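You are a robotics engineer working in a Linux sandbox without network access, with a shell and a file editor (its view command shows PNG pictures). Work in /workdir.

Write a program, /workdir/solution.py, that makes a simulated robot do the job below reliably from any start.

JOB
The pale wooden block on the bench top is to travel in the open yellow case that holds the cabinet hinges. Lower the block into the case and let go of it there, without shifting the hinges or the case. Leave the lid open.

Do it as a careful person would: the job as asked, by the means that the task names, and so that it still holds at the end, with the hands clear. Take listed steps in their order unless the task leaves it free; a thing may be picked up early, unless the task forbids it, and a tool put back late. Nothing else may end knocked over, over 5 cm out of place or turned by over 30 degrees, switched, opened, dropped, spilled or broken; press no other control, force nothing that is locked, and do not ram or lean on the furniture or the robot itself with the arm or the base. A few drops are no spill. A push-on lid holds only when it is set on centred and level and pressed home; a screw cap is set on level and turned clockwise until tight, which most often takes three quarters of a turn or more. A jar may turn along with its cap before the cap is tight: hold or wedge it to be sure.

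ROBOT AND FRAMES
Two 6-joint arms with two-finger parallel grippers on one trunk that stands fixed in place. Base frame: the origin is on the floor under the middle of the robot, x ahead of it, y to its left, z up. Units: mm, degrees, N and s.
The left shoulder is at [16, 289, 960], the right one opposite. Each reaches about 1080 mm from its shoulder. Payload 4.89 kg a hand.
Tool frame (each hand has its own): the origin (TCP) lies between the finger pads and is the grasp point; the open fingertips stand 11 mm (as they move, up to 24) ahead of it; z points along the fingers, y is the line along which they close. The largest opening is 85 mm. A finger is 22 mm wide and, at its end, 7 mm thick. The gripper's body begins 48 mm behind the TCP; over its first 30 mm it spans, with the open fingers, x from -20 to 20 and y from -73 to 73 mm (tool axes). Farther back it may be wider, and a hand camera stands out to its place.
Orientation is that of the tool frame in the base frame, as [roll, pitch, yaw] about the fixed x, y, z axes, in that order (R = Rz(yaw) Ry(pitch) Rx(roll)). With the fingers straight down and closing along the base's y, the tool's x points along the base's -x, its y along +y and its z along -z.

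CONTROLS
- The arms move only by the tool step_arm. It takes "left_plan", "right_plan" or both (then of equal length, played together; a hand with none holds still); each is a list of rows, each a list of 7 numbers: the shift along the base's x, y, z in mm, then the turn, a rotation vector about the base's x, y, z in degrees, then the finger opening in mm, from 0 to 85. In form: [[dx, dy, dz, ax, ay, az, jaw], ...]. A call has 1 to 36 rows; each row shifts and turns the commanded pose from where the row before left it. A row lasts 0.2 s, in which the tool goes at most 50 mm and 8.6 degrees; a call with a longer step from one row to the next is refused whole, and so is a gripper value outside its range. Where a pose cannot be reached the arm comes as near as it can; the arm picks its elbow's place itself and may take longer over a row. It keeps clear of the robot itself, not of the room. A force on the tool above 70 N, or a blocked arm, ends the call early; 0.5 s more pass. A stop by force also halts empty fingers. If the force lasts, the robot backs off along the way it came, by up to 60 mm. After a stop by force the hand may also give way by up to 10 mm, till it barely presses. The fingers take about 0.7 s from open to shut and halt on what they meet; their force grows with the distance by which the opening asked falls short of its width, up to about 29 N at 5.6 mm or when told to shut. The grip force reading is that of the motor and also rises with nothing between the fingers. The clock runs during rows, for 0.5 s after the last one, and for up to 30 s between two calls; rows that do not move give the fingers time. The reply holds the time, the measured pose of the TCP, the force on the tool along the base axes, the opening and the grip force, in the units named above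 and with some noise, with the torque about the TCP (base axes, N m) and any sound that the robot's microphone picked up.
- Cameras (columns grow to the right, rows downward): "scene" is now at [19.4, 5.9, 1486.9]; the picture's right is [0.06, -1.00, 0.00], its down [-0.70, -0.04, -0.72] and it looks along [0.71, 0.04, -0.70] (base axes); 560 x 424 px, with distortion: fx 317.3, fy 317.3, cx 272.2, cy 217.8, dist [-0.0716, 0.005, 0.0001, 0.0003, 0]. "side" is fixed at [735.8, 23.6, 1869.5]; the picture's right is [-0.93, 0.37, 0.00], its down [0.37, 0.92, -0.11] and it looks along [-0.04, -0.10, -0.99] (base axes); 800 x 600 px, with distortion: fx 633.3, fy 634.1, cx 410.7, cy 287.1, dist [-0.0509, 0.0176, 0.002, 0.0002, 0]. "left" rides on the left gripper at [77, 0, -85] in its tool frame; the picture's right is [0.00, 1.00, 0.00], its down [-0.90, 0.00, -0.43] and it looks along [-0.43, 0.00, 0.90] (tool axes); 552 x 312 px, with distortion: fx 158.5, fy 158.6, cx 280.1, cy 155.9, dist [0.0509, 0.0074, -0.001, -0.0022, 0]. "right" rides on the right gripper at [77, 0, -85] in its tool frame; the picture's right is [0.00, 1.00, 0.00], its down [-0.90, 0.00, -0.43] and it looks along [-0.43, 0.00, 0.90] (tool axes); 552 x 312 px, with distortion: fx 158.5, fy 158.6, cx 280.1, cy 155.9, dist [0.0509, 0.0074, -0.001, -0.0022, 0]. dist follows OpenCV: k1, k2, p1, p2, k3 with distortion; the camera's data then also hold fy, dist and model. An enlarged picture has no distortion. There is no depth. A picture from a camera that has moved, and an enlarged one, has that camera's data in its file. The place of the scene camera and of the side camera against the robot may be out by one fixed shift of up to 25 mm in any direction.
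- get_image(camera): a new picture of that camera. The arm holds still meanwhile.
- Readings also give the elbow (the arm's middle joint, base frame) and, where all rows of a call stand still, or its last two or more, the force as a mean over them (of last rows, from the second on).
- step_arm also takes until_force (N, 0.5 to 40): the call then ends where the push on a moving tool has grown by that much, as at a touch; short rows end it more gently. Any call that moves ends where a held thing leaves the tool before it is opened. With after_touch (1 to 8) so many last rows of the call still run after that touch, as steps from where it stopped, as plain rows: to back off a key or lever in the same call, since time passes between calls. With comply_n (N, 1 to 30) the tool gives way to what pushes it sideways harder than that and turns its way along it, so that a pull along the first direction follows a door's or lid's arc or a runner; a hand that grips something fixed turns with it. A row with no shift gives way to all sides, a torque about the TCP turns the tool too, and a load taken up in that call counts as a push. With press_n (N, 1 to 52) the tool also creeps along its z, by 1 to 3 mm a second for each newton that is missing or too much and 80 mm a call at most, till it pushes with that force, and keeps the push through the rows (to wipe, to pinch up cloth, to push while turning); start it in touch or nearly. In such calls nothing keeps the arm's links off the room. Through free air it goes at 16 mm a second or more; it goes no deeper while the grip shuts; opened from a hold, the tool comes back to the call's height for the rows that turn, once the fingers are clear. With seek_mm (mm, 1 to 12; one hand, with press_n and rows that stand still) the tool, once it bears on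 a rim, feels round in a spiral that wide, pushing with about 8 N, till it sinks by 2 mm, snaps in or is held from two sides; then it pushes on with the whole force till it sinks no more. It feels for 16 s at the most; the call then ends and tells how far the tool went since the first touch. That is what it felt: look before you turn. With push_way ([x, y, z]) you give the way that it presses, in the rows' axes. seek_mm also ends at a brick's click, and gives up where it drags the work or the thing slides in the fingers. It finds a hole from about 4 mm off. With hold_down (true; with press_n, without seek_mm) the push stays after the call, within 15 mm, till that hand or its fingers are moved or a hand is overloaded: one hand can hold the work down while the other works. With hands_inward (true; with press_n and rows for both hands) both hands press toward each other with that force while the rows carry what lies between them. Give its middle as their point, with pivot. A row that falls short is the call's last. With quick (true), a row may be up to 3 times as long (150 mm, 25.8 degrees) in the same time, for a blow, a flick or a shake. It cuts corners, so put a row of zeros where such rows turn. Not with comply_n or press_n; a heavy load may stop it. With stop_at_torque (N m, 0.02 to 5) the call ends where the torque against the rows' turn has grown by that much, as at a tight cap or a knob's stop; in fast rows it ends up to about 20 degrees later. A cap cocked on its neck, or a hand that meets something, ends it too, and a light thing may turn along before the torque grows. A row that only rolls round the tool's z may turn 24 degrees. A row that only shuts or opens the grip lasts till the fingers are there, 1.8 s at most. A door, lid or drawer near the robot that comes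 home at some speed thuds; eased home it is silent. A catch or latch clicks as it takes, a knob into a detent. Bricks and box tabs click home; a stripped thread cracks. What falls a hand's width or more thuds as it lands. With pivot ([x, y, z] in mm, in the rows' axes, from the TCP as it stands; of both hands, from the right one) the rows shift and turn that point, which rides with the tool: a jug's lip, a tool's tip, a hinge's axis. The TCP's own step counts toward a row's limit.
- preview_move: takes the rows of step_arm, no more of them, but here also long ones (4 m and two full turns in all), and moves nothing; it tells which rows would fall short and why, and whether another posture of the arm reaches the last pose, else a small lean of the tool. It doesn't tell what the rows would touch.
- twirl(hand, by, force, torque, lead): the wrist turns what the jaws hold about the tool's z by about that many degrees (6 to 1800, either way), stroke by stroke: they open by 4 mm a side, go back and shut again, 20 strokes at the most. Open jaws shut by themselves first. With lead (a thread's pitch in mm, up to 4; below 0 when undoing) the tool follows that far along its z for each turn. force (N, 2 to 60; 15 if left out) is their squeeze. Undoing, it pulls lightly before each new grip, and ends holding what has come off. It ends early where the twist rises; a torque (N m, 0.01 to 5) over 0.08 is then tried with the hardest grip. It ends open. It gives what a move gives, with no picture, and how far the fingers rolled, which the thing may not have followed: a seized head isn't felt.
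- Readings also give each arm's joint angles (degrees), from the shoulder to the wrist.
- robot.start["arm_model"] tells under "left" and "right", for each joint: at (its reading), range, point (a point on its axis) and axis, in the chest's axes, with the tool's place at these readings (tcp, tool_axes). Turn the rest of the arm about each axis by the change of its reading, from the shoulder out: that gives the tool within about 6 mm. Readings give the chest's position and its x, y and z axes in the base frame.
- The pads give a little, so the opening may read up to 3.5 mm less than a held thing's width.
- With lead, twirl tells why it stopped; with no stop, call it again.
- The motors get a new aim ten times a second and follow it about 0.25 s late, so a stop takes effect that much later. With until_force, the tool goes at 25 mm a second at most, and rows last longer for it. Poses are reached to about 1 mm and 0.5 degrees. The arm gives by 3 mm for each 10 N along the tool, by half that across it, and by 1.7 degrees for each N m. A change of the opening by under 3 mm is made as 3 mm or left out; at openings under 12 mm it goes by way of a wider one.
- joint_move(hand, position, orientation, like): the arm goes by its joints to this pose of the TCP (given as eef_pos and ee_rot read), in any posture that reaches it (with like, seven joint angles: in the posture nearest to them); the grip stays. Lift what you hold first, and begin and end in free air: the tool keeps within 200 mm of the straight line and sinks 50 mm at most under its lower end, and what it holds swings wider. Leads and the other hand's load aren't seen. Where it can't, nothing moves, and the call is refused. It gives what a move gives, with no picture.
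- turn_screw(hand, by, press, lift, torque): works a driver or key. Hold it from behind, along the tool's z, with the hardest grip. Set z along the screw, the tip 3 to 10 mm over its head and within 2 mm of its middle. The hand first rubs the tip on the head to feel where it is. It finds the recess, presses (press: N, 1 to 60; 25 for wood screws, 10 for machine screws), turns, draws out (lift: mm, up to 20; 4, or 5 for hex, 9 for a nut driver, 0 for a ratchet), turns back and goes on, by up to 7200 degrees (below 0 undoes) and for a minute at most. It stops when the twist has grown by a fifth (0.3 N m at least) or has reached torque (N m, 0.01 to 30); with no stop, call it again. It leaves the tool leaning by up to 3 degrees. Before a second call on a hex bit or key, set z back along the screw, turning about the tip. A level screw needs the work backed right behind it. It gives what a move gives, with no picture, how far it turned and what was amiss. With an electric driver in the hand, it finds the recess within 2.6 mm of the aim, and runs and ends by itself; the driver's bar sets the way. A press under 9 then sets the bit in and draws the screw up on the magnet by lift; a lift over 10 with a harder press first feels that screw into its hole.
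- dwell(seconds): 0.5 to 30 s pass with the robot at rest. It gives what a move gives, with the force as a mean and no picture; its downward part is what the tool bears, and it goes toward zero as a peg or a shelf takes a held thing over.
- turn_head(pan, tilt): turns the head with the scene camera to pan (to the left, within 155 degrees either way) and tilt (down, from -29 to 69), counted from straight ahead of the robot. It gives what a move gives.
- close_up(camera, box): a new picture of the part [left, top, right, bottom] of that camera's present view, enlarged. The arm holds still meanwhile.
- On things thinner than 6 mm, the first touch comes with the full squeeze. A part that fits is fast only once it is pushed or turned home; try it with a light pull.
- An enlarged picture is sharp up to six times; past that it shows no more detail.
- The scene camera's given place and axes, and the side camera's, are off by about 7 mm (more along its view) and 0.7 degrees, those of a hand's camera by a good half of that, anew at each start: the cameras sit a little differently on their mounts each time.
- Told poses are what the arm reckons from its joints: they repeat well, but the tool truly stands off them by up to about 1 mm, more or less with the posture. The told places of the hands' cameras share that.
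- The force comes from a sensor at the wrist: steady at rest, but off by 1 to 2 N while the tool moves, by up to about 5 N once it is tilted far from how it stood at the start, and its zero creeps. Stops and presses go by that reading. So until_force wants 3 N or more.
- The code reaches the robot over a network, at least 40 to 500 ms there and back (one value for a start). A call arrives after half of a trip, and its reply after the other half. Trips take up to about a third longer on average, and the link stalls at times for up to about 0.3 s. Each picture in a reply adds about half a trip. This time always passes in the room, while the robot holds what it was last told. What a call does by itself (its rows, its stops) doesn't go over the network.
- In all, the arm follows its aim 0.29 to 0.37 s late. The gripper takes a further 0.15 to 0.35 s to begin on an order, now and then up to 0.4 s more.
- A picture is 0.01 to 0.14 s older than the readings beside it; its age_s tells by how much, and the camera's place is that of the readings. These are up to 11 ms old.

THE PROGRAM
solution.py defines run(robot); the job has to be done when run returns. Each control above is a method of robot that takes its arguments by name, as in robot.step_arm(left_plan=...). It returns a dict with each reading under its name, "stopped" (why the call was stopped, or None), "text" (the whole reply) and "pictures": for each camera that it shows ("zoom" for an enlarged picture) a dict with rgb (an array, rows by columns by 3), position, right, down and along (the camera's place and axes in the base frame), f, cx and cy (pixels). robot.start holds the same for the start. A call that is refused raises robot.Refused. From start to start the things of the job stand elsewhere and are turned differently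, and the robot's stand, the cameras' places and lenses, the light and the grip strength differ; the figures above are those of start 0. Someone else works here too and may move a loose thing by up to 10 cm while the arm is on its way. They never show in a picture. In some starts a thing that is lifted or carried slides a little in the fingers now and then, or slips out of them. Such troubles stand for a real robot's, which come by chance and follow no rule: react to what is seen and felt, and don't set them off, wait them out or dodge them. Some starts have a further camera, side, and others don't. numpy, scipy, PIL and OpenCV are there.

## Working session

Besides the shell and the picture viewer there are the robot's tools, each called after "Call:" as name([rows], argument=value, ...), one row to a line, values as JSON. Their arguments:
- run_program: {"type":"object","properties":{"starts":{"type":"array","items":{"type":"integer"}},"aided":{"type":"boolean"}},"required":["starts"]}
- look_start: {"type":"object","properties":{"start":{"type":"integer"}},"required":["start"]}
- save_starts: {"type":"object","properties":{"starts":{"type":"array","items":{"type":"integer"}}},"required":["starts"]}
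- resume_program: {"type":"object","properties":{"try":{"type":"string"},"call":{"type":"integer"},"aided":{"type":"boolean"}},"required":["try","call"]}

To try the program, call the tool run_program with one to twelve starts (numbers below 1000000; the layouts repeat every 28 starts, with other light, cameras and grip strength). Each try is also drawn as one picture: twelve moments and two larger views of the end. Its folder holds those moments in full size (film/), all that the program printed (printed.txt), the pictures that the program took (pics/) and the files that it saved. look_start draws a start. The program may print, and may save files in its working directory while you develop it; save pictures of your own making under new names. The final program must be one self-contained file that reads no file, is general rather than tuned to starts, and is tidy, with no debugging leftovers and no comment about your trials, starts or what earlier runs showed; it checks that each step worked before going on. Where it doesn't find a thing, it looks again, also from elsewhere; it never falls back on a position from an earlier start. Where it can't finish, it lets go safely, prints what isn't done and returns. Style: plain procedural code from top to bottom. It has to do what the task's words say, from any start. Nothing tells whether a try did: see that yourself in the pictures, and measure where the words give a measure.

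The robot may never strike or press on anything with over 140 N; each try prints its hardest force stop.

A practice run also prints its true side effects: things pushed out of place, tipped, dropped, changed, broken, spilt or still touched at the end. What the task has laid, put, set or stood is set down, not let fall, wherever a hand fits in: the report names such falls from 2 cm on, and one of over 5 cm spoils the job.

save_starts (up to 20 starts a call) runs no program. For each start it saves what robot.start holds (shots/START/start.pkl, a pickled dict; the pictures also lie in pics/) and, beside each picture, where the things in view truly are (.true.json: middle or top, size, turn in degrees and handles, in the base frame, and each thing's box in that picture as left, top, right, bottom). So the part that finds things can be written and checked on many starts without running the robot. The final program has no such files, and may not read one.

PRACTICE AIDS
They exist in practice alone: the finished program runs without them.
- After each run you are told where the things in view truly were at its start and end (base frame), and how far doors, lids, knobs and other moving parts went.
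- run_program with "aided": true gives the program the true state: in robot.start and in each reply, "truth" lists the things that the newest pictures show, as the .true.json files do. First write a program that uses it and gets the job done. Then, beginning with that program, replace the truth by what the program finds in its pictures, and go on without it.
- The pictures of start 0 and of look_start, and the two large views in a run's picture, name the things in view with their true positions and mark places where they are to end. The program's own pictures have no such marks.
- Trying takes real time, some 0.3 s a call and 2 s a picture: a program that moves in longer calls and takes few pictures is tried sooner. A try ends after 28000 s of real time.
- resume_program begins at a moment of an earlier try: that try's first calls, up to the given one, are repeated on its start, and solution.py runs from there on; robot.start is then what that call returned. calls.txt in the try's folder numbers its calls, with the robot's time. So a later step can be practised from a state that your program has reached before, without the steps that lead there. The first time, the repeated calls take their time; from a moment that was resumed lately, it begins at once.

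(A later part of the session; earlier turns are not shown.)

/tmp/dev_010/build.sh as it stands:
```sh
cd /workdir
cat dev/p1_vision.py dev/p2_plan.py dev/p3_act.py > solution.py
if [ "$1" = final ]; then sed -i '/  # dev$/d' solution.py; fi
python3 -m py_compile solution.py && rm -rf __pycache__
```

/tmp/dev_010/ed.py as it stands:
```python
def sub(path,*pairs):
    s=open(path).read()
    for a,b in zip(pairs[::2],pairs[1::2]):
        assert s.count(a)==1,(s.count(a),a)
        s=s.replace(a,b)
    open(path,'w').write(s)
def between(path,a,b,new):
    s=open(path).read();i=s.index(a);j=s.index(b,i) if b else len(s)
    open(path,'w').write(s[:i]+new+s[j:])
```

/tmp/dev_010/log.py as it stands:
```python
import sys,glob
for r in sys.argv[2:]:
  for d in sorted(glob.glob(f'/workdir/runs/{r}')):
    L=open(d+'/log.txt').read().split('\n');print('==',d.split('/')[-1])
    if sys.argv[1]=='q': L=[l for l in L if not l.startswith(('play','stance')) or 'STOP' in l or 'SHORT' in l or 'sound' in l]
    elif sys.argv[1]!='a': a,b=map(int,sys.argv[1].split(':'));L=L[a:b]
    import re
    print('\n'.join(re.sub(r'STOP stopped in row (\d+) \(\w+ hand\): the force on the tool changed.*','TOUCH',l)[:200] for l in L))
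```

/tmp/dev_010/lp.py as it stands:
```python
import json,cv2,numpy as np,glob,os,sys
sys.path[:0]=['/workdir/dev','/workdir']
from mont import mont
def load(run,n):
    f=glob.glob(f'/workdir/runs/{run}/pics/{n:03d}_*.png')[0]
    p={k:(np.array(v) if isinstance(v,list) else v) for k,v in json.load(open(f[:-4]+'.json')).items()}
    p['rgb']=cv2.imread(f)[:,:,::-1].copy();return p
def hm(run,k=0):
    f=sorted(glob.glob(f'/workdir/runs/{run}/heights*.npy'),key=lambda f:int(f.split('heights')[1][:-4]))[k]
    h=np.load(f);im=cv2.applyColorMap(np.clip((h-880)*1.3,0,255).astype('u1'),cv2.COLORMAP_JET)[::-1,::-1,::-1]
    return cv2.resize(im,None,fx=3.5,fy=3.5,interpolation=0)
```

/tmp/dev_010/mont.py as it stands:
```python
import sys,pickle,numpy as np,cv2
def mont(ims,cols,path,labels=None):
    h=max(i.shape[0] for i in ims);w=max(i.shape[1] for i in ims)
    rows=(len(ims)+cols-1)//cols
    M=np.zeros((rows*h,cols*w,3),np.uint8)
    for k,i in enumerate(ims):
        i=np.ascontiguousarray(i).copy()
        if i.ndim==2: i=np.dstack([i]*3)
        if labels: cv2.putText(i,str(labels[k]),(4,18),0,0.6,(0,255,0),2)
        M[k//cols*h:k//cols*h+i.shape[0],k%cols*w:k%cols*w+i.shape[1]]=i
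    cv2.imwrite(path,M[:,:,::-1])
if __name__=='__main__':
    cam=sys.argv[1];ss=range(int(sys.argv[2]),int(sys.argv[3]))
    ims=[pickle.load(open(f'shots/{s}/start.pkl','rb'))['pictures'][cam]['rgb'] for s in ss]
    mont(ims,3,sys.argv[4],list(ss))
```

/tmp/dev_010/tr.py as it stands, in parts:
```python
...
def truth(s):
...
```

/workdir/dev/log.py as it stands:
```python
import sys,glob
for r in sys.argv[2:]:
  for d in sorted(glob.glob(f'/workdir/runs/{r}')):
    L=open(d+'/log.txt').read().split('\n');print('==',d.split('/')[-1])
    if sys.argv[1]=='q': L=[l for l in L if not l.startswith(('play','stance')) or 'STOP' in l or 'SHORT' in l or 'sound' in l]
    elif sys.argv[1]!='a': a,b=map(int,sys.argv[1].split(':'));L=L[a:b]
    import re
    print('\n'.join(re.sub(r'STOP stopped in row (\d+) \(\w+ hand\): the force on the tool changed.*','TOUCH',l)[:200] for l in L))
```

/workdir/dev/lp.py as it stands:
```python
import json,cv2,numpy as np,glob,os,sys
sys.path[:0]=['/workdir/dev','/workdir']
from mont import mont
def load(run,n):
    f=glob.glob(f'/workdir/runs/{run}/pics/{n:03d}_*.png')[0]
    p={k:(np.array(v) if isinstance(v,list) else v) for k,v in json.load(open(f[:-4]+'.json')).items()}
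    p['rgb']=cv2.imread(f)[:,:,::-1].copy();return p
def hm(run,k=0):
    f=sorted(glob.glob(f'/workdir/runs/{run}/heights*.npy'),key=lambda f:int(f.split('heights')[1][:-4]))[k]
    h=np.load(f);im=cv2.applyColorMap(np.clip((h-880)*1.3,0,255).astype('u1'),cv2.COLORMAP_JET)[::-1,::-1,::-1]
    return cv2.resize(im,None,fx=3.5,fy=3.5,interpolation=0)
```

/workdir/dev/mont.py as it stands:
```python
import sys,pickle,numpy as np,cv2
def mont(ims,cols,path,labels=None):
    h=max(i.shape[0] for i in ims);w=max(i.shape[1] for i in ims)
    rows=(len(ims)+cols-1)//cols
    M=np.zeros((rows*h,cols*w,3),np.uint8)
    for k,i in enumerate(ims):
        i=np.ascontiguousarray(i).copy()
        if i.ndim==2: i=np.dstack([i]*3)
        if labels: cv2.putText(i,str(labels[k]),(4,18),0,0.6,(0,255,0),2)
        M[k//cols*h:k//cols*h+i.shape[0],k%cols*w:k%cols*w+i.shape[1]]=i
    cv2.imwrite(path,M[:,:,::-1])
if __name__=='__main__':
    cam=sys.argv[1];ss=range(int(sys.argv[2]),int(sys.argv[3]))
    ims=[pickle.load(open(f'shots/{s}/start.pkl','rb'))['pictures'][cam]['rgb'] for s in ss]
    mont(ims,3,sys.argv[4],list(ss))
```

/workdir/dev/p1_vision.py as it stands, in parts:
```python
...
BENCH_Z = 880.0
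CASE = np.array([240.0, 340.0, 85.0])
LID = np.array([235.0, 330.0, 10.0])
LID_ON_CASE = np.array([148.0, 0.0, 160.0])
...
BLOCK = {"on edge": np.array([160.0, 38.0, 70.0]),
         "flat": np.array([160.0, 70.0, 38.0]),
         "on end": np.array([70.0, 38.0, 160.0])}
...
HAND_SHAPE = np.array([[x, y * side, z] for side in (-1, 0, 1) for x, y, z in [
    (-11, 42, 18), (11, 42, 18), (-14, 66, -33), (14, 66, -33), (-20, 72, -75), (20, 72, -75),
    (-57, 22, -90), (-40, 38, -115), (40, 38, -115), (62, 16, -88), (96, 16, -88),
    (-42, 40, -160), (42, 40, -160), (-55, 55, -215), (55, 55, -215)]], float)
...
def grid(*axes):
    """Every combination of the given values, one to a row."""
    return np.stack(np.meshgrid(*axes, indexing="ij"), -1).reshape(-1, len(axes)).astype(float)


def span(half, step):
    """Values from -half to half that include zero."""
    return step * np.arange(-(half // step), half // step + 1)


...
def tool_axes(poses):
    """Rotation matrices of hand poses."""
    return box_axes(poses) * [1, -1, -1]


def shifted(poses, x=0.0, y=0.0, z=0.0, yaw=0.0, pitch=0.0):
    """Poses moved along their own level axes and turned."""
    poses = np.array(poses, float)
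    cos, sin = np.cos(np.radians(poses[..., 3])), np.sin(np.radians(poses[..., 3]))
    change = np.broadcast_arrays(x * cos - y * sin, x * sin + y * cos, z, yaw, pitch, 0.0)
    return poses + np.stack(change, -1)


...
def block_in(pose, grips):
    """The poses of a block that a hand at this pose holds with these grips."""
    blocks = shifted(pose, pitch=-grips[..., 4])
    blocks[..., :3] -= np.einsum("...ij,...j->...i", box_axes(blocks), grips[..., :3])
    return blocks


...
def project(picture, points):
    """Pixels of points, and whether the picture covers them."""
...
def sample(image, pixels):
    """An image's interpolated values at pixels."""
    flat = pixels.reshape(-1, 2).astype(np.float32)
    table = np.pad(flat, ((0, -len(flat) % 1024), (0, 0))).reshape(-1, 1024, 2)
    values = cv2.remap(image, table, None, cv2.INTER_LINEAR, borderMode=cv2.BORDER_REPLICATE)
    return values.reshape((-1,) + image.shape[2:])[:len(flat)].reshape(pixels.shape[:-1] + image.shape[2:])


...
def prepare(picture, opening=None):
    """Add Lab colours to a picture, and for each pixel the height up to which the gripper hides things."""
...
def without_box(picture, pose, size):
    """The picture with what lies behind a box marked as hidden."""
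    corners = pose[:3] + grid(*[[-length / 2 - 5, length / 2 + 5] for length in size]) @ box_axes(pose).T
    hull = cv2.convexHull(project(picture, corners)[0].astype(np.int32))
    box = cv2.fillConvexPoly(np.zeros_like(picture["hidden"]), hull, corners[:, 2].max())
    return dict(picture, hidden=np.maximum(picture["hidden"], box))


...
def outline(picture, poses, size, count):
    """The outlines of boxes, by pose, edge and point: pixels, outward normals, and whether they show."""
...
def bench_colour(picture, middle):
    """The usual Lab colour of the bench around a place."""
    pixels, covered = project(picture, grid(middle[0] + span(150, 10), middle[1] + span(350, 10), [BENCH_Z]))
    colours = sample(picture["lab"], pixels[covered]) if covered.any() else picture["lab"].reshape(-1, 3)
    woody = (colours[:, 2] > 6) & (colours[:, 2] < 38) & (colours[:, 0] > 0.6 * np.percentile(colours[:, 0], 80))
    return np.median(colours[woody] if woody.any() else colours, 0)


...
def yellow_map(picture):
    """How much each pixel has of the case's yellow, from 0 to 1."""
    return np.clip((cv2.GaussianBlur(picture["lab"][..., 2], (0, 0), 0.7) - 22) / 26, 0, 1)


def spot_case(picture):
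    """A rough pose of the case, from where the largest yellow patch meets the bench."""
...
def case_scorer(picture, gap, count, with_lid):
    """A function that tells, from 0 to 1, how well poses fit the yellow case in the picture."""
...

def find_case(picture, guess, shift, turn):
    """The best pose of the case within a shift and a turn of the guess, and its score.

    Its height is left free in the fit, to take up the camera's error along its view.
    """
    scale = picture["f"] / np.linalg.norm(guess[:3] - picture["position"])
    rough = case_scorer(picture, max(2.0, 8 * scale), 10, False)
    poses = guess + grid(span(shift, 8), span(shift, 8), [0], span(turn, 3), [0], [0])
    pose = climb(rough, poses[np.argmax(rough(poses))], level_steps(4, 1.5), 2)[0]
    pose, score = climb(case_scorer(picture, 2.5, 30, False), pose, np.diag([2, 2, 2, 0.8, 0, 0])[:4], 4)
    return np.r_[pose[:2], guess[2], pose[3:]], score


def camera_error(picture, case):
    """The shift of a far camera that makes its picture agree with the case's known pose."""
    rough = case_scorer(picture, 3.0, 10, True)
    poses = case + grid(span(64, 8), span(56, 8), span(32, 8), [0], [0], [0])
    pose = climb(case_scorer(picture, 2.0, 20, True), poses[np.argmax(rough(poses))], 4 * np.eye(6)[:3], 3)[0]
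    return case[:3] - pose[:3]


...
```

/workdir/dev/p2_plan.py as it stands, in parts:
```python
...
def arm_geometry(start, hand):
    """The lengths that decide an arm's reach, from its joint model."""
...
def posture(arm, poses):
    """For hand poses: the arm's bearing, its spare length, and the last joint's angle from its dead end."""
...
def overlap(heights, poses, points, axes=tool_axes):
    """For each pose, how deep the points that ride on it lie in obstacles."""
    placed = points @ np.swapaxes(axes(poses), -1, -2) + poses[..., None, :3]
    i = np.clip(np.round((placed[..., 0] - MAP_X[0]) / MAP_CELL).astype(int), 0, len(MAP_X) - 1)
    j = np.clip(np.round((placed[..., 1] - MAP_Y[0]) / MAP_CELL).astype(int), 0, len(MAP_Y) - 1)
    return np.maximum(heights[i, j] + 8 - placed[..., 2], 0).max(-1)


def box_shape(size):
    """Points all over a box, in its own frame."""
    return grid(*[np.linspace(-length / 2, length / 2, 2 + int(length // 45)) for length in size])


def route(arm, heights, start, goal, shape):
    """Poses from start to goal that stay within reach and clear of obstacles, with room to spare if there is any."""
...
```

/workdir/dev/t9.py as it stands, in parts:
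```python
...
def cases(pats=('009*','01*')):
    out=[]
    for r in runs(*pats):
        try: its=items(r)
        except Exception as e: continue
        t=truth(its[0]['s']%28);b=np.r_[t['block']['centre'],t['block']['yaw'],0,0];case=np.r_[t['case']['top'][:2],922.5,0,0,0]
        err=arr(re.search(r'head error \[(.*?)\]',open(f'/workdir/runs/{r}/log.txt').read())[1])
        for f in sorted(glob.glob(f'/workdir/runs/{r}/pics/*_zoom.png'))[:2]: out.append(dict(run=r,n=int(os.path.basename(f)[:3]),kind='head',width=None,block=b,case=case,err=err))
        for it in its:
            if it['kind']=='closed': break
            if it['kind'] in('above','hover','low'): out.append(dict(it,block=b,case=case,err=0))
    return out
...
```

```bash
cd /workdir; cat > dev/t15.py <<'E'
from t3 import *
from lp import *
run='013_start118'
H=np.load(f'runs/{run}/heights24.npy').astype(float)
d=pickle.load(open('shots/6/start.pkl','rb'));arm=arm_geometry(d,'left')
grip=np.array([-0.8,0,26,0,15,0.]);size=BLOCK['on edge']
start=np.array([917,322.2,985.2,-85.6,15.1,-0.2]);goal=np.array([856.8,-45.9,1061.3,-89.5,15,12])
blk=(box_shape(size)-grip[:3]-[0,0,20])@tool_axes(grip)
shape=np.r_[HAND_SHAPE,blk]
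P=route(arm,H,start,goal,shape)
true=(box_shape(size)-grip[:3])@tool_axes(grip)
for p in P[::3]:
    pts=true@tool_axes(p).T+p[:3]
    hp=HAND_SHAPE@tool_axes(p).T+p[:3]
    print(p.round(0),'ovl hand',overlap(H,p,HAND_SHAPE).round(),'blk',overlap(H,p,blk).round(),'low',pts[:,2].min().round(),'ymin',pts[:,1].min().round(),'xmax',hp[:,0].max().round(),'spare',posture(arm,p)[1].round())
print(truth(6)['case'])
cv2.imwrite('/tmp/a.png',np.vstack([hm(run,0),hm(run,1)])[:,:,::-1])
E
python3 dev/t15.py
```

```text
[917. 322. 985. 274.  15.  -0.] ovl hand 50.0 blk 159.0 low 924.0 ymin 240.0 xmax 989.0 spare 30.0
[912. 290. 992. 274.  15.   1.] ovl hand 42.0 blk 153.0 low 930.0 ymin 208.0 xmax 982.0 spare 35.0
[ 904.  242. 1002.  274.   15.    2.] ovl hand 0.0 blk 0.0 low 940.0 ymin 160.0 xmax 972.0 spare 41.0
[ 896.  194. 1012.  273.   15.    4.] ovl hand 0.0 blk 0.0 low 949.0 ymin 112.0 xmax 962.0 spare 44.0
[ 888.  146. 1022.  273.   15.    6.] ovl hand 0.0 blk 34.0 low 959.0 ymin 65.0 xmax 952.0 spare 44.0
[ 880.   98. 1032.  272.   15.    7.] ovl hand 0.0 blk 24.0 low 969.0 ymin 17.0 xmax 942.0 spare 41.0
[ 873.   50. 1041.  272.   15.    9.] ovl hand 0.0 blk 15.0 low 978.0 ymin -31.0 xmax 933.0 spare 35.0
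[ 865.    2. 1051.  271.   15.   10.] ovl hand 0.0 blk 5.0 low 988.0 ymin -79.0 xmax 924.0 spare 26.0
[ 857.  -46. 1061.  270.   15.   12.] ovl hand 0.0 blk 0.0 low 998.0 ymin -127.0 xmax 915.0 spare 15.0
{'name': 'hinge case', 'top': [910.0, -77.0, 885.0], 'size': [316.0, 216.0], 'yaw': -90.0}
```

View /tmp/a.png

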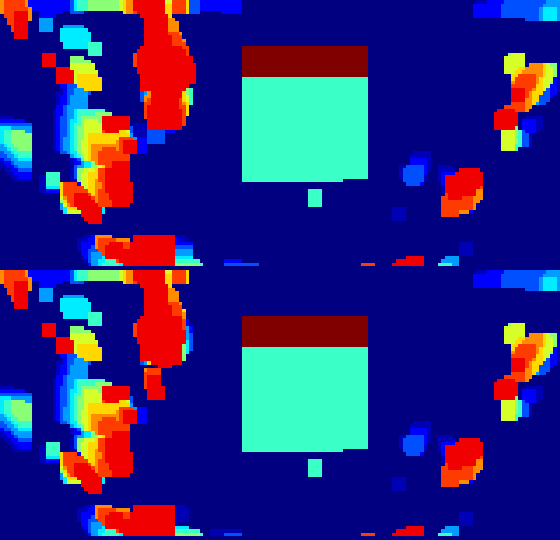

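```bash
cd /workdir; ls runs/013_start118/pics | grep png | head -20; cat > dev/t16.py <<'E'
from t3 import *
from lp import *
run='013_start118'
import glob
fs=sorted(glob.glob(f'runs/{run}/pics/*.png'))
n=[int(os.path.basename(f)[:3]) for f in fs]
p=prepare(load(run,28),38.1)
pose=np.array([856.8,-45.9,1061.3,-89.5,15,12]);grip=np.array([1.5,0,28.5,0,15,0])
p=without_box(p,block_in(pose,grip),BLOCK['on edge'])
old=np.array([914.5,-76,922.5,0.3,0,0]);true=np.array([911.5,-179.8,922.5,7.7,0,0])
ims=[]
for g,s,t in ((old,16,3),(old,112,15),(true,8,3)):
    c,sc=find_case(p,g,s,t);print(c,sc)
    im=cv2.resize(p['rgb'],None,fx=1.5,fy=1.5)
    px,nr,seen=outline(p,c[None],CASE,30)
    for q in px[seen]: cv2.circle(im,tuple((q*1.5).astype(int)),1,(255,0,0),-1)
    ims.append(im)
cv2.imwrite('/tmp/a.png',np.vstack(ims)[:,:,::-1])
E
python3 dev/t16.py
```

```text
000_left.png
000_right.png
000_scene.png
000_side.png
005_scene.png
006_zoom.png
007_zoom.png
010_left.png
013_left.png
016_left.png
020_left.png
024_left.png
028_left.png
032_left.png
039_left.png
043_left.png
048_left.png
054_scene.png
055_zoom.png
056_zoom.png
[904.5 -92.5 922.5   6.8   0.    0. ] 0.7372058444552951
[ 906.5  -110.25  922.5     6.9     0.      0.  ] 0.7740351359049479
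[ 913.  -163.8  922.5    6.9    0.     0. ] 0.7875110202365452
```

View /tmp/a.png

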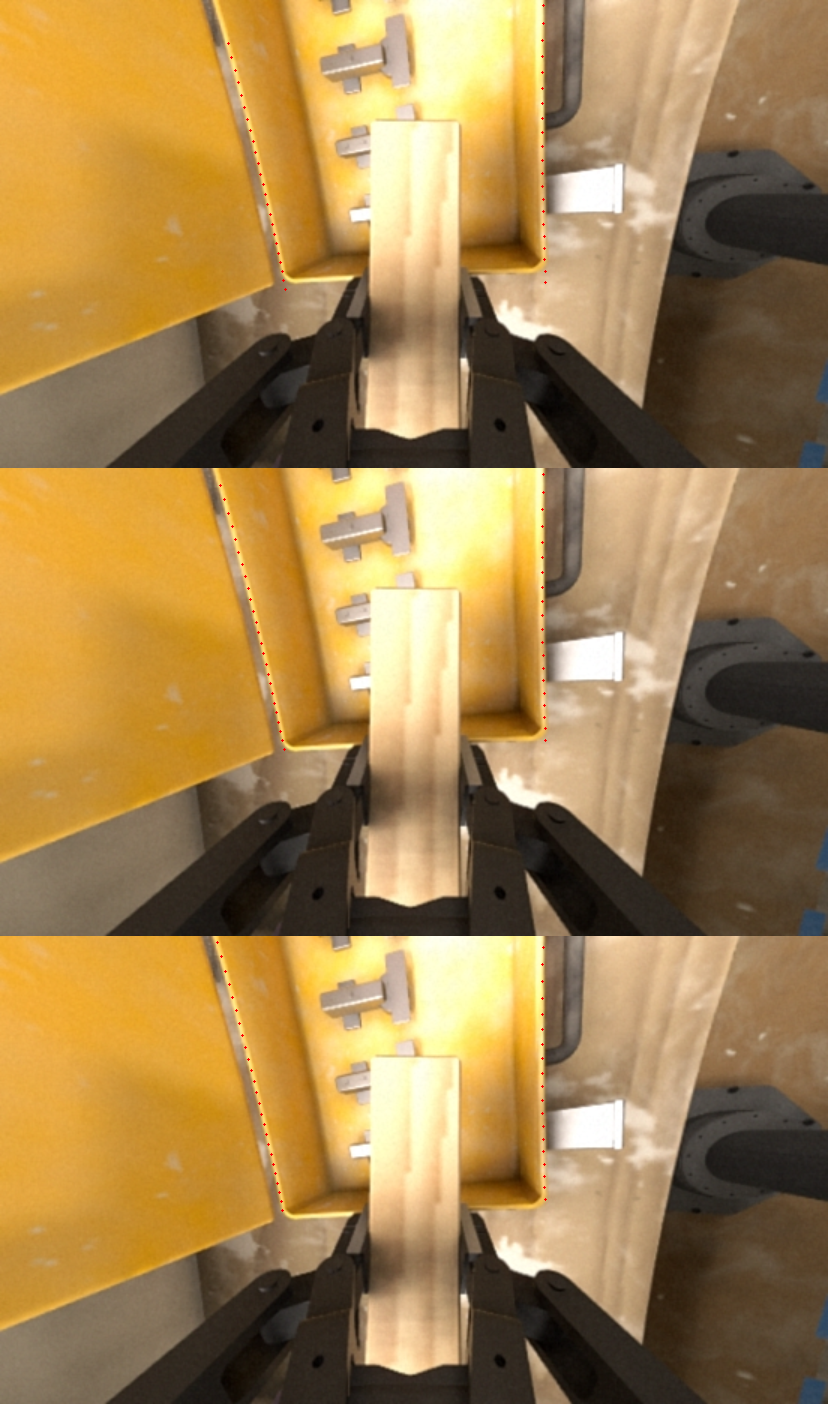

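```bash
cd /workdir; grep -H "case held" runs/0{09,10,13}_*/log.txt | sed 's/runs\///; s/\/log.txt//' | cut -c1-120
```

```text
009_start28:case held [ 1. -0.8 0.2] 0.85 [ 1. -0.8 0.2] 0.85
009_start29:case held [ -1. -13.2 -0.2] 0.86 [ -0.8 -76.2 -0.2] 0.82
009_start31:case held [-7.5 2.2 -0.4] 0.75 [-7.5 2.2 -0.4] 0.75
009_start33:case held [-3.8 2.8 -0.3] 0.86 [-3.8 2.8 -0.3] 0.86
009_start34:case held [-4.5 -0.8 0.3] 0.86 [-4.5 -0.8 0.3] 0.86
009_start35:case held [-2. -2. -0.8] 0.78 [-2. -2. -0.8] 0.78
009_start36:case held [-8.5 -0.8 0. ] 0.68 [-8.5 -0.8 0. ] 0.68
010_start38:case held [-5.2 2.2 0.8] 0.84 [-5.2 2.2 0.8] 0.84
010_start39:case held [ 0.5 -0.8 0.1] 0.76 [ 0.5 -0.8 0.1] 0.76
010_start40:case held [-7.5 1. -0.2] 0.77 [-7.5 1. -0.2] 0.77
010_start41:case held [-2.5 -1.8 0. ] 0.77 [-2.5 -1.8 0. ] 0.77
010_start42:case held [-0.2 -5.5 -0.2] 0.81 [-0.2 -5.5 -0.2] 0.81
010_start43:case held [ 0.2 2.2 -0.8] 0.74 [ 0.2 2.2 -0.8] 0.74
010_start43:case held [-2.2 0.8 0.2] 0.74 [-2.2 0.8 0.2] 0.74
010_start44:case held [-3. -0.2 -0.1] 0.85 [-3. -0.2 -0.1] 0.85
010_start44:case held [-0.2 0.2 -0.1] 0.85 [-0.2 0.2 -0.1] 0.85
010_start46:case held [8.2 2.8 0.2] 0.82 [8.2 2.8 0.2] 0.82
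010_start47:case held [-5.5 0.8 0.2] 0.74 [-5.5 0.8 0.2] 0.74
010_start48:case held [ 2.8 -16. -0.1] 0.88 [ 2.8 -16. -0.1] 0.88
010_start49:case held [-1.5 -0.2 -0.1] 0.86 [-1.5 -0.2 -0.1] 0.86
010_start50:case held [ 2.2 -0.8 -0. ] 0.83 [ 2.2 -0.8 -0. ] 0.83
010_start50:case held [-2.2 -0.5 0. ] 0.83 [-2.2 -0.5 0. ] 0.83
013_start114:case held [-7.5 1.2 -0.2] 0.82 [-7.5 1.2 -0.2] 0.82
013_start115:case held [-4.8 -1. 0.3] 0.83 [-4.8 -1. 0.3] 0.83
013_start117:case held [0. 7. 0.1] 0.85 [0. 7. 0.1] 0.85
013_start118:case held [-13.2 -14.5 6.4] 0.73 [ -7.8 -61. 6.7] 0.77
013_start118:case held [ 4.2 -7.2 -1.4] 0.72 [ 4.2 -7.2 -1.4] 0.72
013_start119:case held [-3. -1.8 0.2] 0.87 [-3. -1.8 0.2] 0.87
013_start121:case held [ -0.2 -11.5 0. ] 0.84 [ -0.2 -49.5 0. ] 0.84
013_start128:case held [ 0.5 -2.2 0.1] 0.84 [ 0.5 -2.2 0.1] 0.84
013_start129:case held [-2.2 -0.5 0.1] 0.79 [-2.2 -0.5 0.1] 0.79
013_start134:case held [-6.5 0.2 0.8] 0.84 [-6.5 0.2 0.8] 0.84
013_start135:case held [-8.2 2.8 0.8] 0.79 [-8.2 2.8 0.8] 0.79
013_start138:case held [-0.2 -4.8 0.1] 0.79 [-0.2 -4.8 0.1] 0.79
013_start139:case held [-6.2 -1. 0. ] 0.78 [-6.2 -1. 0. ] 0.78
```

```bash
cd /workdir; python3 dev/log.py q '013_start114' '013_start117' '013_start138' | cut -c1-150; ls runs | grep 013
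```

```text
== 013_start114
case [ 935. -309.] [1016.5 -246.2 922.5 0.6 0. 0. ] 0.40 hinges 0 []
case [ 811. -322.] [ 805.5 -256.2 922.5 -0.1 0. 0. ] 0.74 hinges 2384 [-20.]
head error [-2. -7. -8.]
head fits [865.5 282. 915. 155.5 0. 0. ] 0.41 [ 619. -482. 915. 81. 0. 0.] 0.22
above [865.5 282. ] [864.5 283. 915. 153. 0. 0. ] on edge 0.68
grasp left [864.5 283. 941. 333. 35. 0. ] 0.00
hover [878. 290.5 915. 154. 0. 0. ] 0.85
final grasp left [878. 290.5 941. 334. 35. 0. ] 0.00
low [0.5 1.3 0. ] 0.00 0.59
closed [ 0.8 -3.6 -1. ] [ 0.8 25. 35. ] 0.45
grip [-2.6 -0.9 0.5] [-1.9 26.5 35. ] 0.51
case held [-7.5 1.2 -0.2] 0.82 [-7.5 1.2 -0.2] 0.82
seat [ 749.2 -224.7 920. -90.4 0. 0. ] [-49. 30. -2.5]
play l [ 749.4 -221.9 946.5 -90.6 35.1 -0.2] 37.9 [ 0.6 -0.1 -2.2] 74.10 TOUCH
grip [ 3. -0.3 -0.5] [ 1.1 26. 35. ] 0.39
set down True hand 0.00 gap 0.50
check [-1.5 1. 0. ] 0.50 0.34

== 013_start117
case [ 958. -109.] [ 960.8 -110.5 922.5 -0.1 0. 0. ] 0.82 hinges 3048 [-16.]
head error [ 3. -2. -25.]
head fits [931. 253. 915. 42.5 0. 0. ] 0.67 [925.5 94. 915. 171. 0. 0. ] 0.32
above [931. 253.] [932. 251.5 915. 44.5 0. 0. ] on edge 0.68
grasp left [932. 251.5 941. 44.5 5. 0. ] 140.89
hover [934. 254.5 915. 44. 0. 0. ] 0.80
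final grasp left [934. 254.5 941. 44. 25. 0. ] 0.00
low [-0.4 0.3 0. ] 0.00 0.70
closed [-0.8 0.9 -1. ] [-0.8 25. 25. ] 0.54
rest [880.8 169.5 915. 45. 0. 0. ]
grip [ 0.8 -0.3 -1. ] [ 0. 25. 25.] 0.52
play l [880.5 170.5 940.8 45. 25.2 0.3] 38.1 [0.6 0.7 0.8] 52.80 TOUCH
grip [0.4 0.2 0.5] [ 0.4 25.5 25. ] 0.50
set down True hand 0.80 gap 0.30
above [880.3 170. ] [878.8 166.5 915. 45. 0. 0. ] on edge 0.71
grasp right [878.8 166.5 941. 45. 35. 0. ] 0.00
hover [884.3 171. 915. 44.5 0. 0. ] 0.84
final grasp right [884.3 171. 941. 44.5 35. 0. ] 0.00
low [-1.4 -0. 0. ] 0.00 0.59
closed [-2.2 3. 9. ] [-2.2 35. 35. ] 0.51
grip [-1.5 -0.6 1.5] [-3.8 27.5 35. ] 0.54
case held [0. 7. 0.1] 0.85 [0. 7. 0.1] 0.85
seat [ 913.8 -133.5 920. 90. 0. 0. ] [-47. -30. -2.5]
play r [ 914.4 -137.3 945.9 90.3 34.9 -0.4] 38.1 [-0.6 0.3 1.5] 101.10 TOUCH
grip [ 0.8 1. -1. ] [-3. 26.5 35. ] 0.50
set down True hand -1.60 gap -0.60
check [-0.5 1. 0. ] 0.50 0.19

== 013_start138
case [ 962. -199.] [ 964. -189.8 922.5 0.2 0. 0. ] 0.44 hinges 2544 [-26.]
head error [ 1. 10. -17.]
head fits [942.5 190.5 915. 85. 0. 0. ] 0.67 [925.5 55.5 915. 87. 0. 0. ] 0.46
above [942.5 190.5] [957.5 185. 915. 86. 0. 0. ] on edge 0.66
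grasp left [957.5 185. 941. 273. 40. 0. ] 142.86
hover [952.5 190. 915. 86.5 0. 0. ] 0.68
final grasp left [952.5 190. 941. 273.5 35. 0. ] 143.05
low [1.5 0.6 0. ] 0.00 0.56
closed [0. 0.2 5. ] [ 0. 31. 35.] 0.41
rest [884. 110.2 915. 45. 0. 0. ]
grip [ 0. -0.8 1. ] [ 0. 27. 35.] 0.49
play l [884. 109.9 948.4 45.1 35. -0.3] 38. [ 0.5 -0.3 -2.4] 59.70 TOUCH
play l [883.6 110.3 946. 44.6 35.4 -0.1] 38. [ 0.1 -0.3 0.3] 61.50 TOUCH
play l [884.1 109.6 946.3 45.1 35.3 0.2] 38. [ 0.4 -0.6 -0.1] 63.10 TOUCH
grip [0.4 0.3 4.5] [ 0.4 31.5 35. ] 0.48
set down True hand 4.30 gap -0.20
above [883.9 110.7] [886.4 109.7 915. 44. 0. 0. ] on edge 0.68
grasp right [886.4 109.7 941. 44. 25. 0. ] 0.00
hover [884.9 117.2 915. 45. 0. 0. ] 0.80
final grasp right [884.9 117.2 941. 45. 25. 0. ] 0.00
low [-2.5 -1.1 0. ] 0.00 0.68
closed [-0.4 -1.8 8.5] [-0.4 34.5 25. ] 0.51
grip [-1.9 0.3 4.5] [-2.2 30.5 25. ] 0.55
case held [-0.2 -4.8 0.1] 0.79 [-0.2 -4.8 0.1] 0.79
seat [ 910.4 -224.8 920. 90.3 0. 0. ] [-53.5 -30. -2.5]
play r [ 910.3 -227.2 948.3 90.3 25. -0.1] 38. [ 0.6 -0.2 0.8] 112.30 TOUCH
grip [0. 0. 0.5] [-2.2 31. 25. ] 0.49
set down True hand -2.20 gap -2.70
check [-3. 1. 0.] 0.45 0.19

013_start114
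013_start115
013_start117
013_start118
013_start119
013_start121
013_start128
013_start129
013_start134
013_start135
013_start138
013_start139
```

```bash
cd /workdir; head -14 runs/013_start114/log.txt; cat > dev/t17.py <<'E'
from t3 import *
from lp import *
run='013_start114'
p=prepare(load(run,5));t=truth(2)['case']['top'];print(t)
g=spot_case(p);e=camera_error(p,g);print(g,e)
true=np.r_[t[:2],922.5,0,0,0];print(camera_error(p,true))
y=cv2.GaussianBlur(p["lab"][..., 2], (0, 0), 0.7);limit=0.7*bench_colour(p,[850,0])[2]+22;print(limit,bench_colour(p,[850,0]))
a=cv2.resize(p['rgb'],None,fx=1.5,fy=1.5);b=cv2.resize(np.dstack([(y>limit)*255,np.clip(y*4,0,255),0*y]).astype('u1'),None,fx=1.5,fy=1.5)
cv2.imwrite('/tmp/a.png',np.vstack([a,b])[:,:,::-1])
E
python3 dev/t17.py; grep -h "^case \[" runs/0{09,10,13}_*/log.txt | cut -c1-90
```

```text
play l [ 400.3 539.6 1260.4 180. -0.1 0.2] 85.2 [-0.8 -1. 0.4] 3.00
play r [ 399.3 -539.6 1260.5 -180. -0.1 -0.2] 85.2 [ 0.2 0.8 -0.4] 5.40
play r [ 875.5 -447.3 1110.4 90.2 29.9 -0.2] 85.2 [-0.5 -1. -0.8] 12.90
case [ 935. -309.] [1016.5 -246.2 922.5 0.6 0. 0. ] 0.40 hinges 0 []
play r [ 400.5 -541.4 1261.1 180. -0.1 0. ] 85.2 [ 0. -0.1 0.1] 17.90
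play l [ 732.2 -181.9 1108.7 -90.2 29.9 -0.2] 85.2 [ 0.5 0.5 -0.4] 26.40
case [ 811. -322.] [ 805.5 -256.2 922.5 -0.1 0. 0. ] 0.74 hinges 2384 [-20.]
head error [-2. -7. -8.]
head fits [865.5 282. 915. 155.5 0. 0. ] 0.41 [ 619. -482. 915. 81. 0. 0.] 0.22
play l [ 823.1 291.3 1190.6 -179.9 -7.7 0.3] 85.2 [-0.9 -0.3 0. ] 33.70
stance on edge [864.5 283. 915. 153. 0. 0. ] 0.68
stance flat [875.5 282. 899. 162. 0. 0. ] 0.27
stance on end [829. 302.5 960. 146.5 0. 0. ] 0.27
above [865.5 282. ] [864.5 283. 915. 153. 0. 0. ] on edge 0.68
[796.0, -250.0, 885.0]
[ 868.  -376.   922.5    0.     0.     0. ] [-67. -67.  34.]
[-14.  -3.  -7.]
35.438385 [72.51518    1.3820496 19.197693 ]
case [ 918. -167.] [ 908.8 -178. 922.5 -0.1 0. 0. ] 0.87 hinges 2859 [-16.]
case [ 809. -185.] [ 812.8 -201.5 922.5 0.3 0. 0. ] 0.79 hinges 2948 [-18.]
case [963. -19.] [968.2 -37.5 922.5 0.1 0. 0. ] 0.71 hinges 3065 [-22.]
case [880. -11.] [859.8 -12. 922.5 0.3 0. 0. ] 0.66 hinges 2211 [-24.]
case [ 946. -103.] [ 966. -111.5 922.5 -0.1 0. 0. ] 0.85 hinges 2949 [-20.]
case [936. -68.] [914.2 -77.8 922.5 0. 0. 0. ] 0.85 hinges 3151 [-18.]
case [ 881. -252.] [ 877.5 -249.5 922.5 -0.2 0. 0. ] 0.73 hinges 3129 [-22.]
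case [881. -16.] [917.2 -39.2 922.5 0.1 0. 0. ] 0.57 hinges 2497 [-22.]
case [ 879. -144.] [ 862.5 -151.5 922.5 -0.7 0. 0. ] 0.55 hinges 3316 [-26.]
case [925. -85.] [910. -67. 922.5 -0.3 0. 0. ] 0.74 hinges 3069 [-20.]
case [ 822. -179.] [ 845.8 -202.5 922.5 -0.1 0. 0. ] 0.74 hinges 2999 [-24.]
case [921. -99.] [ 913.5 -108.2 922.5 -0.2 0. 0. ] 0.76 hinges 3189 [-20.]
case [860. -68.] [858.2 -79.5 922.5 0.1 0. 0. ] 0.74 hinges 3236 [-20.]
case [ 805. -252.] [ 814.5 -248. 922.5 0.3 0. 0. ] 0.63 hinges 2867 [-22.]
case [ 925. -138.] [ 915.2 -148.5 922.5 -0.1 0. 0. ] 0.53 hinges 2833 [-24.]
case [918. -76.] [901.8 -78.5 922.5 -0.1 0. 0. ] 0.54 hinges 2593 [-14.]
case [ 796. -245.] [ 809.8 -254. 922.5 -0.2 0. 0. ] 0.70 hinges 2955 [-24.]
case [876. -16.] [857. -6.8 922.5 0.1 0. 0. ] 0.85 hinges 2974 [-18.]
case [941. -52.] [912.5 -63. 922.5 0. 0. 0. ] 0.86 hinges 3102 [-22.]
case [ 894. -130.] [ 910.8 -130.8 922.5 0.2 0. 0. ] 0.79 hinges 2907 [-20.]
case [ 935. -309.] [1016.5 -246.2 922.5 0.6 0. 0. ] 0.40 hinges 0 []
case [ 811. -322.] [ 805.5 -256.2 922.5 -0.1 0. 0. ] 0.74 hinges 2384 [-20.]
case [979. -39.] [965.5 -33.5 922.5 0.4 0. 0. ] 0.80 hinges 3598 [-18.]
case [ 958. -109.] [ 960.8 -110.5 922.5 -0.1 0. 0. ] 0.82 hinges 3048 [-16.]
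case [916. -68.] [914.5 -76. 922.5 0.3 0. 0. ] 0.70 hinges 2876 [-20.]
case [ 940. -163.] [ 911.5 -179.8 922.5 7.7 0. 0. ] 0.67 hinges 2771 [-24.]
case [ 886. -260.] [ 875. -246. 922.5 -0.3 0. 0. ] 0.84 hinges 2981 [-20.]
case [ 817. -143.] [ 806.5 -146.2 922.5 0. 0. 0. ] 0.88 hinges 3235 [-20.]
case [ 955. -127.] [ 909. -145.2 922.5 -0.6 0. 0. ] 0.85 hinges 3112 [-20.]
case [951. -46.] [961.2 -34. 922.5 -0.1 0. 0. ] 0.70 hinges 2229 [-20.]
case [ 940. -132.] [ 917.5 -132.5 922.5 -1. 0. 0. ] 0.56 hinges 3289 [-26.]
case [916. -36.] [919.8 -29. 922.5 -0.4 0. 0. ] 0.74 hinges 2672 [-22.]
case [ 962. -199.] [ 964. -189.8 922.5 0.2 0. 0. ] 0.44 hinges 2544 [-26.]
case [ 909. -138.] [ 916. -131.2 922.5 0.1 0. 0. ] 0.80 hinges 2850 [-16.]
```

View /tmp/a.png

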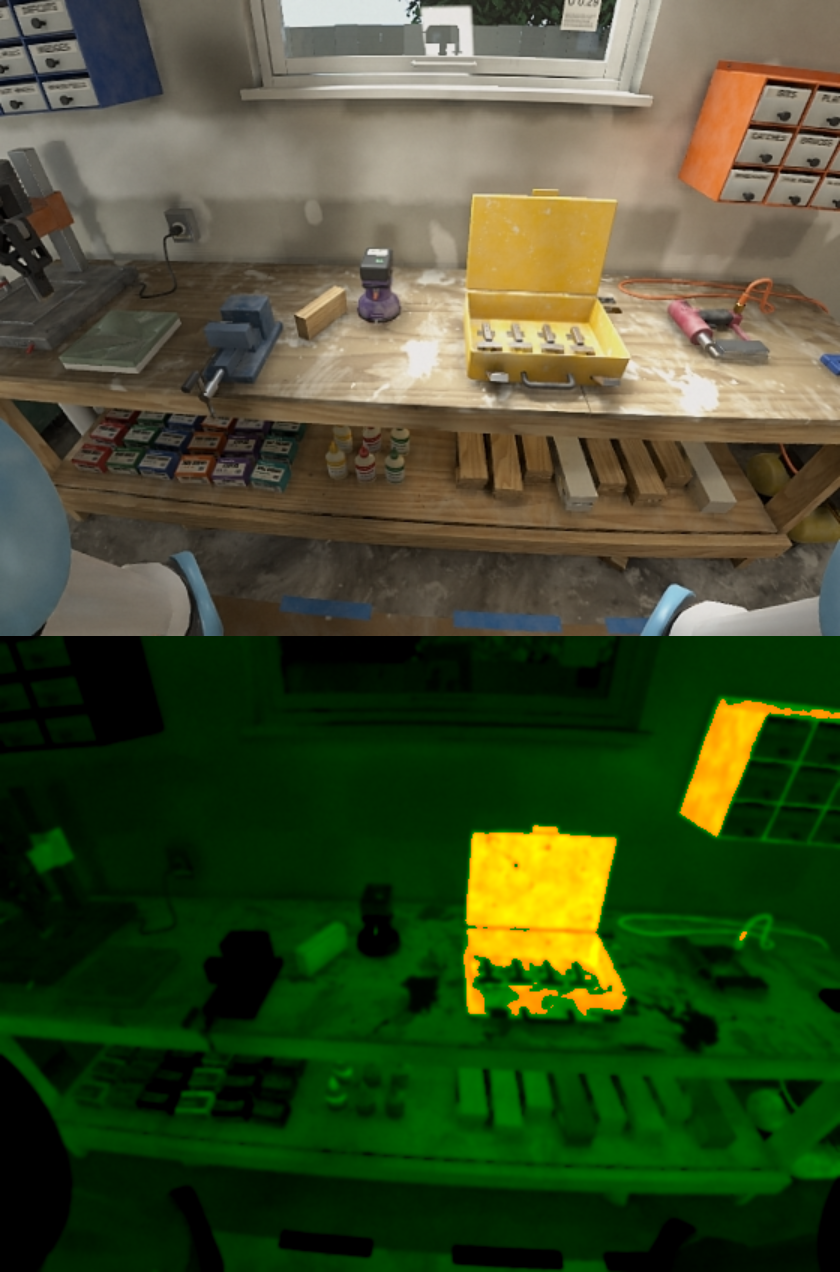

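```bash
cd /workdir; cat dev/ed.py; cat dev/ds.py; python3 - <<'E'
import sys;sys.path.insert(0,'dev')
from ed import *
between('dev/p1_vision.py','def spot_case(picture):','def case_scorer(','')
E
grep -n "def case_scorer" -B4 dev/p1_vision.py; git status 2>/dev/null | head -3
```

```text
def sub(path,*pairs):
    s=open(path).read()
    for a,b in zip(pairs[::2],pairs[1::2]):
        assert s.count(a)==1,(s.count(a),a)
        s=s.replace(a,b)
    open(path,'w').write(s)
def between(path,a,b,new):
    s=open(path).read();i=s.index(a);j=s.index(b,i) if b else len(s)
    open(path,'w').write(s[:i]+new+s[j:])
"""Labelled hand pictures from the logs of dev runs."""
import sys,glob,os,re;sys.path[:0]=['/workdir/dev','/workdir']
import numpy as np
from lp import load
from tr import truth
def arr(t): return np.array([float(v) for v in t.split()])
def items(run):
    d=f'/workdir/runs/{run}'
    ns=sorted(int(os.path.basename(f)[:3]) for h in('left','right') for f in glob.glob(f'{d}/pics/*_{h}.png'))
    ns=[n for n in ns if n>0];hands={n:('l' if os.path.exists(f'{d}/pics/{n:03d}_left.png') else 'r') for n in ns}
    out=[];pose={};width={'l':85,'r':85}
    for l in open(d+'/log.txt'):
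        w=l.split()
        if not w: continue
        if w[0]=='play':
            m=re.match(r'play (\w) \[(.*?)\] ([\d.]+)',l);pose[m[1]]=arr(m[2]);width[m[1]]=float(m[3])
        elif w[0] in('case','above','hover','low','closed','grip','check') and w[1]!='held':
            n=ns[len(out)];h=hands[n]
            out.append(dict(run=run,n=n,kind=w[0],hand=h,pose=pose[h],width=width[h],line=l.strip(),s=int(run.split('start')[1])))
        elif l.startswith('set down'): out[-1]['down']=l.strip()
    assert len(out)==len(ns),(run,len(out),len(ns))
    return out
def runs(*pats): return [os.path.basename(d) for p in pats for d in sorted(glob.glob('/workdir/runs/'+p))]
271-    """How much each pixel has of the case's yellow, from 0 to 1."""
272-    return np.clip((cv2.GaussianBlur(picture["lab"][..., 2], (0, 0), 0.7) - 22) / 26, 0, 1)
273-
274-
275:def case_scorer(picture, gap, count, with_lid):
```

```bash
cd /workdir; python3 - <<'E'
import sys;sys.path.insert(0,'dev')
from ed import *
sub('dev/p1_vision.py','def find_case(picture, guess, shift, turn):','''def spot_case(picture):
    """A rough pose of the case, whose lid has to lie in the largest yellow patch; None if there is none."""
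    yellowness = cv2.GaussianBlur(picture["lab"][..., 2], (0, 0), 0.7)
    limit = 0.7 * bench_colour(picture, [850, 0])[2] + 22
    patches, count = ndimage.label(ndimage.binary_closing(yellowness > limit, iterations=2))
    if count == 0:
        return None
    patch = patches == 1 + np.argmax(np.bincount(patches.ravel())[1:])
    poses = grid(np.arange(620, 1150, 10), span(720, 8), [BENCH_Z + CASE[2] / 2], [0], [0], [0])
    pixels, covered = project(picture, shifted(poses, *LID_ON_CASE)[:, :3])
    poses = poses[covered & (sample(patch.astype(np.float32), pixels) > 0.5)]
    if len(poses) < 300:
        return None
    return poses[np.argmax(case_scorer(picture, 4.0, 10, True)(poses))]


def find_case(picture, guess, shift, turn):''')
E
sh dev/build.sh; cat > dev/t17.py <<'E'
from t3 import *
from lp import *
import multiprocessing as mp
def one(f):
    run=f.split('/')[1];n=int(os.path.basename(f)[:3]);s=int(run.split('start')[1])
    p=prepare(load(run,n));t=np.array(truth(s%28)['case']['top'][:2])
    t0=time.time();g=spot_case(p)
    if g is None: return run,n,None
    dt=time.time()-t0;e=camera_error(p,g)
    return run,n,g[:2]-t,g[:2]-e[:2]-t,round(dt,2),round(case_scorer(p,4.0,10,True)(g[None])[0],2)
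fs=[f for f in sorted(glob.glob('runs/0*/pics/*_scene.png')) if not f.endswith('000_scene.png') and f[5:8]>='005']
with mp.Pool(6) as P:
    for r in P.map(one,fs): print(*r)
E
OMP_NUM_THREADS=1 python3 dev/t17.py; nproc
```

```text
006_start17 5 [30.  5.] [8. 5.] 0.17 0.65
006_start2 5 [14. -6.] [ 4. -5.] 0.18 0.65
006_start26 5 [70. 23.] [24. 27.] 0.15 0.59
006_start9 5 [45.  6.] [ 8. 14.] 0.18 0.54
008_start17 5 [30.  5.] [8. 5.] 0.16 0.65
008_start2 5 [14. -6.] [ 4. -5.] 0.17 0.65
008_start26 5 [70. 23.] [23. 27.] 0.2 0.59
008_start9 5 [45. 14.] [ 9. 14.] 0.18 0.55
009_start28 5 [50. -1.] [8. 8.] 0.16 0.54
009_start29 5 [ 8. 16.] [-3. 15.] 0.19 0.68
009_start31 5 [30. 17.] [ 3. 14.] 0.16 0.64
009_start32 5 [30.  3.] [20.  0.] 0.17 0.63
009_start33 5 [10.  6.] [-14.   7.] 0.19 0.63
009_start34 5 [60.  5.] [26.  9.] 0.17 0.63
009_start35 5 [36. -6.] [ 7. -2.] 0.18 0.63
009_start36 5 [-10.  22.] [-29.  22.] 0.19 0.66
010_start38 5 [52.  6.] [21.  6.] 0.14 0.51
010_start39 5 [ 60. -19.] [ 15. -16.] 0.15 0.57
010_start40 5 [-7. 16.] [-15.  21.] 0.13 0.66
010_start41 5 [40. -2.] [11.  3.] 0.05 0.63
010_start42 5 [30.  6.] [ 0. 10.] 0.08 0.62
010_start43 5 [ 29. -14.] [-6. -2.] 0.11 0.55
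010_start44 5 [30.  6.] [15.  4.] 0.22 0.65
010_start46 5 [20. -8.] [ 8. -4.] 0.21 0.68
010_start47 5 [68.  2.] [-6.  5.] 0.25 0.45
010_start48 5 [ 50. -10.] [ 16. -10.] 0.21 0.57
010_start49 5 [70.  4.] [31.  8.] 0.21 0.61
010_start50 5 [0. 7.] [-16.   5.] 0.22 0.64
011_start51 5 [20. -4.] [-13.  -1.] 0.2 0.62
011_start52 5 [30. -8.] [15. -8.] 0.22 0.5
011_start53 5 [10. -4.] [ 0. -3.] 0.18 0.57
011_start55 5 [-10.  10.] [5. 6.] 0.1 0.66
012_start56 5 [200.  -1.] [235.   0.] 0.1 0.45
012_start56 36 [200.  -1.] [235.   0.] 0.24 0.45
012_start60 5 [ 0. 11.] [-4.  8.] 0.18 0.68
012_start60 35 [ 0. 11.] [-4.  8.] 0.11 0.68
012_start68 5 [23. 16.] [-10.  24.] 0.1 0.62
012_start68 36 [23. 16.] [-10.  24.] 0.13 0.62
012_start75 5 [18. 10.] [-1. 11.] 0.11 0.61
012_start75 35 [ 8. 10.] [-1. 11.] 0.23 0.61
013_start114 5 [34.  2.] [14.  3.] 0.23 0.62
013_start114 14 [34. -6.] [11.  0.] 0.12 0.62
013_start115 5 [70. -7.] [19. -6.] 0.1 0.56
013_start117 5 [50. -2.] [-2.  1.] 0.1 0.52
013_start118 5 [90. 13.] [6. 9.] 0.15 0.49
013_start118 54 [ 90. -91.] [ 30. -86.] 0.1 0.47
013_start119 5 [ 46. -14.] [ 12. -10.] 0.1 0.61
013_start121 5 [25.  6.] [10.  7.] 0.16 0.63
013_start128 5 [80. 14.] [45. 15.] 0.22 0.54
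013_start129 5 [  0. -11.] [-9. -9.] 0.11 0.69
013_start134 5 [40.  7.] [30.  3.] 0.05 0.59
013_start135 5 [ 0. -4.] [ 6. -8.] 0.19 0.66
013_start138 5 [40. -9.] [2. 0.] 0.13 0.62
013_start139 5 [ 30. -14.] [-1. -8.] 0.05 0.59
2
```

```bash
cd /workdir; cat > dev/t18.py <<'E'
from t3 import *
from lp import *
ims=[]
for run in ('012_start56','013_start118'):
    p=prepare(load(run,5));t=truth(int(run.split('start')[1])%28)['case']['top']
    true=np.r_[t[:2],922.5,0,0,0];e=camera_error(p,true);g=spot_case(p);print(e,[case_scorer(p,4.0,10,True)(q[None]) for q in(g,true-np.r_[e,0,0,0])])
    row=[]
    for im in (p['rgb'],np.dstack([yellow_map(p)*255]*3).astype('u1')):
        im=cv2.resize(im,None,fx=2,fy=2)
        for q,col in((g,(255,0,0)),(true-np.r_[e,0,0,0],(0,0,255))):
            for b,s in((q[None],CASE),(shifted(q[None],*LID_ON_CASE,pitch=80),LID)):
                px,nr,seen=outline(p,b,s,14)
                for u in px[seen]: cv2.circle(im,tuple((u*2).astype(int)),1,col,-1)
        c=(project(p,true[:3])[0]*2).astype(int);row.append(im[max(c[1]-260,0):c[1]+120,max(c[0]-220,0):c[0]+220])
    ims.append(np.hstack(row))
cv2.imwrite('/tmp/a.png',np.vstack(ims)[:,:,::-1])
E
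python3 dev/t18.py
```

```text
[ -4.  -1. -44.] [array([0.45042245]), array([0.67442398])]
[ -6.  -9. -29.] [array([0.49083354]), array([0.65707302])]
```

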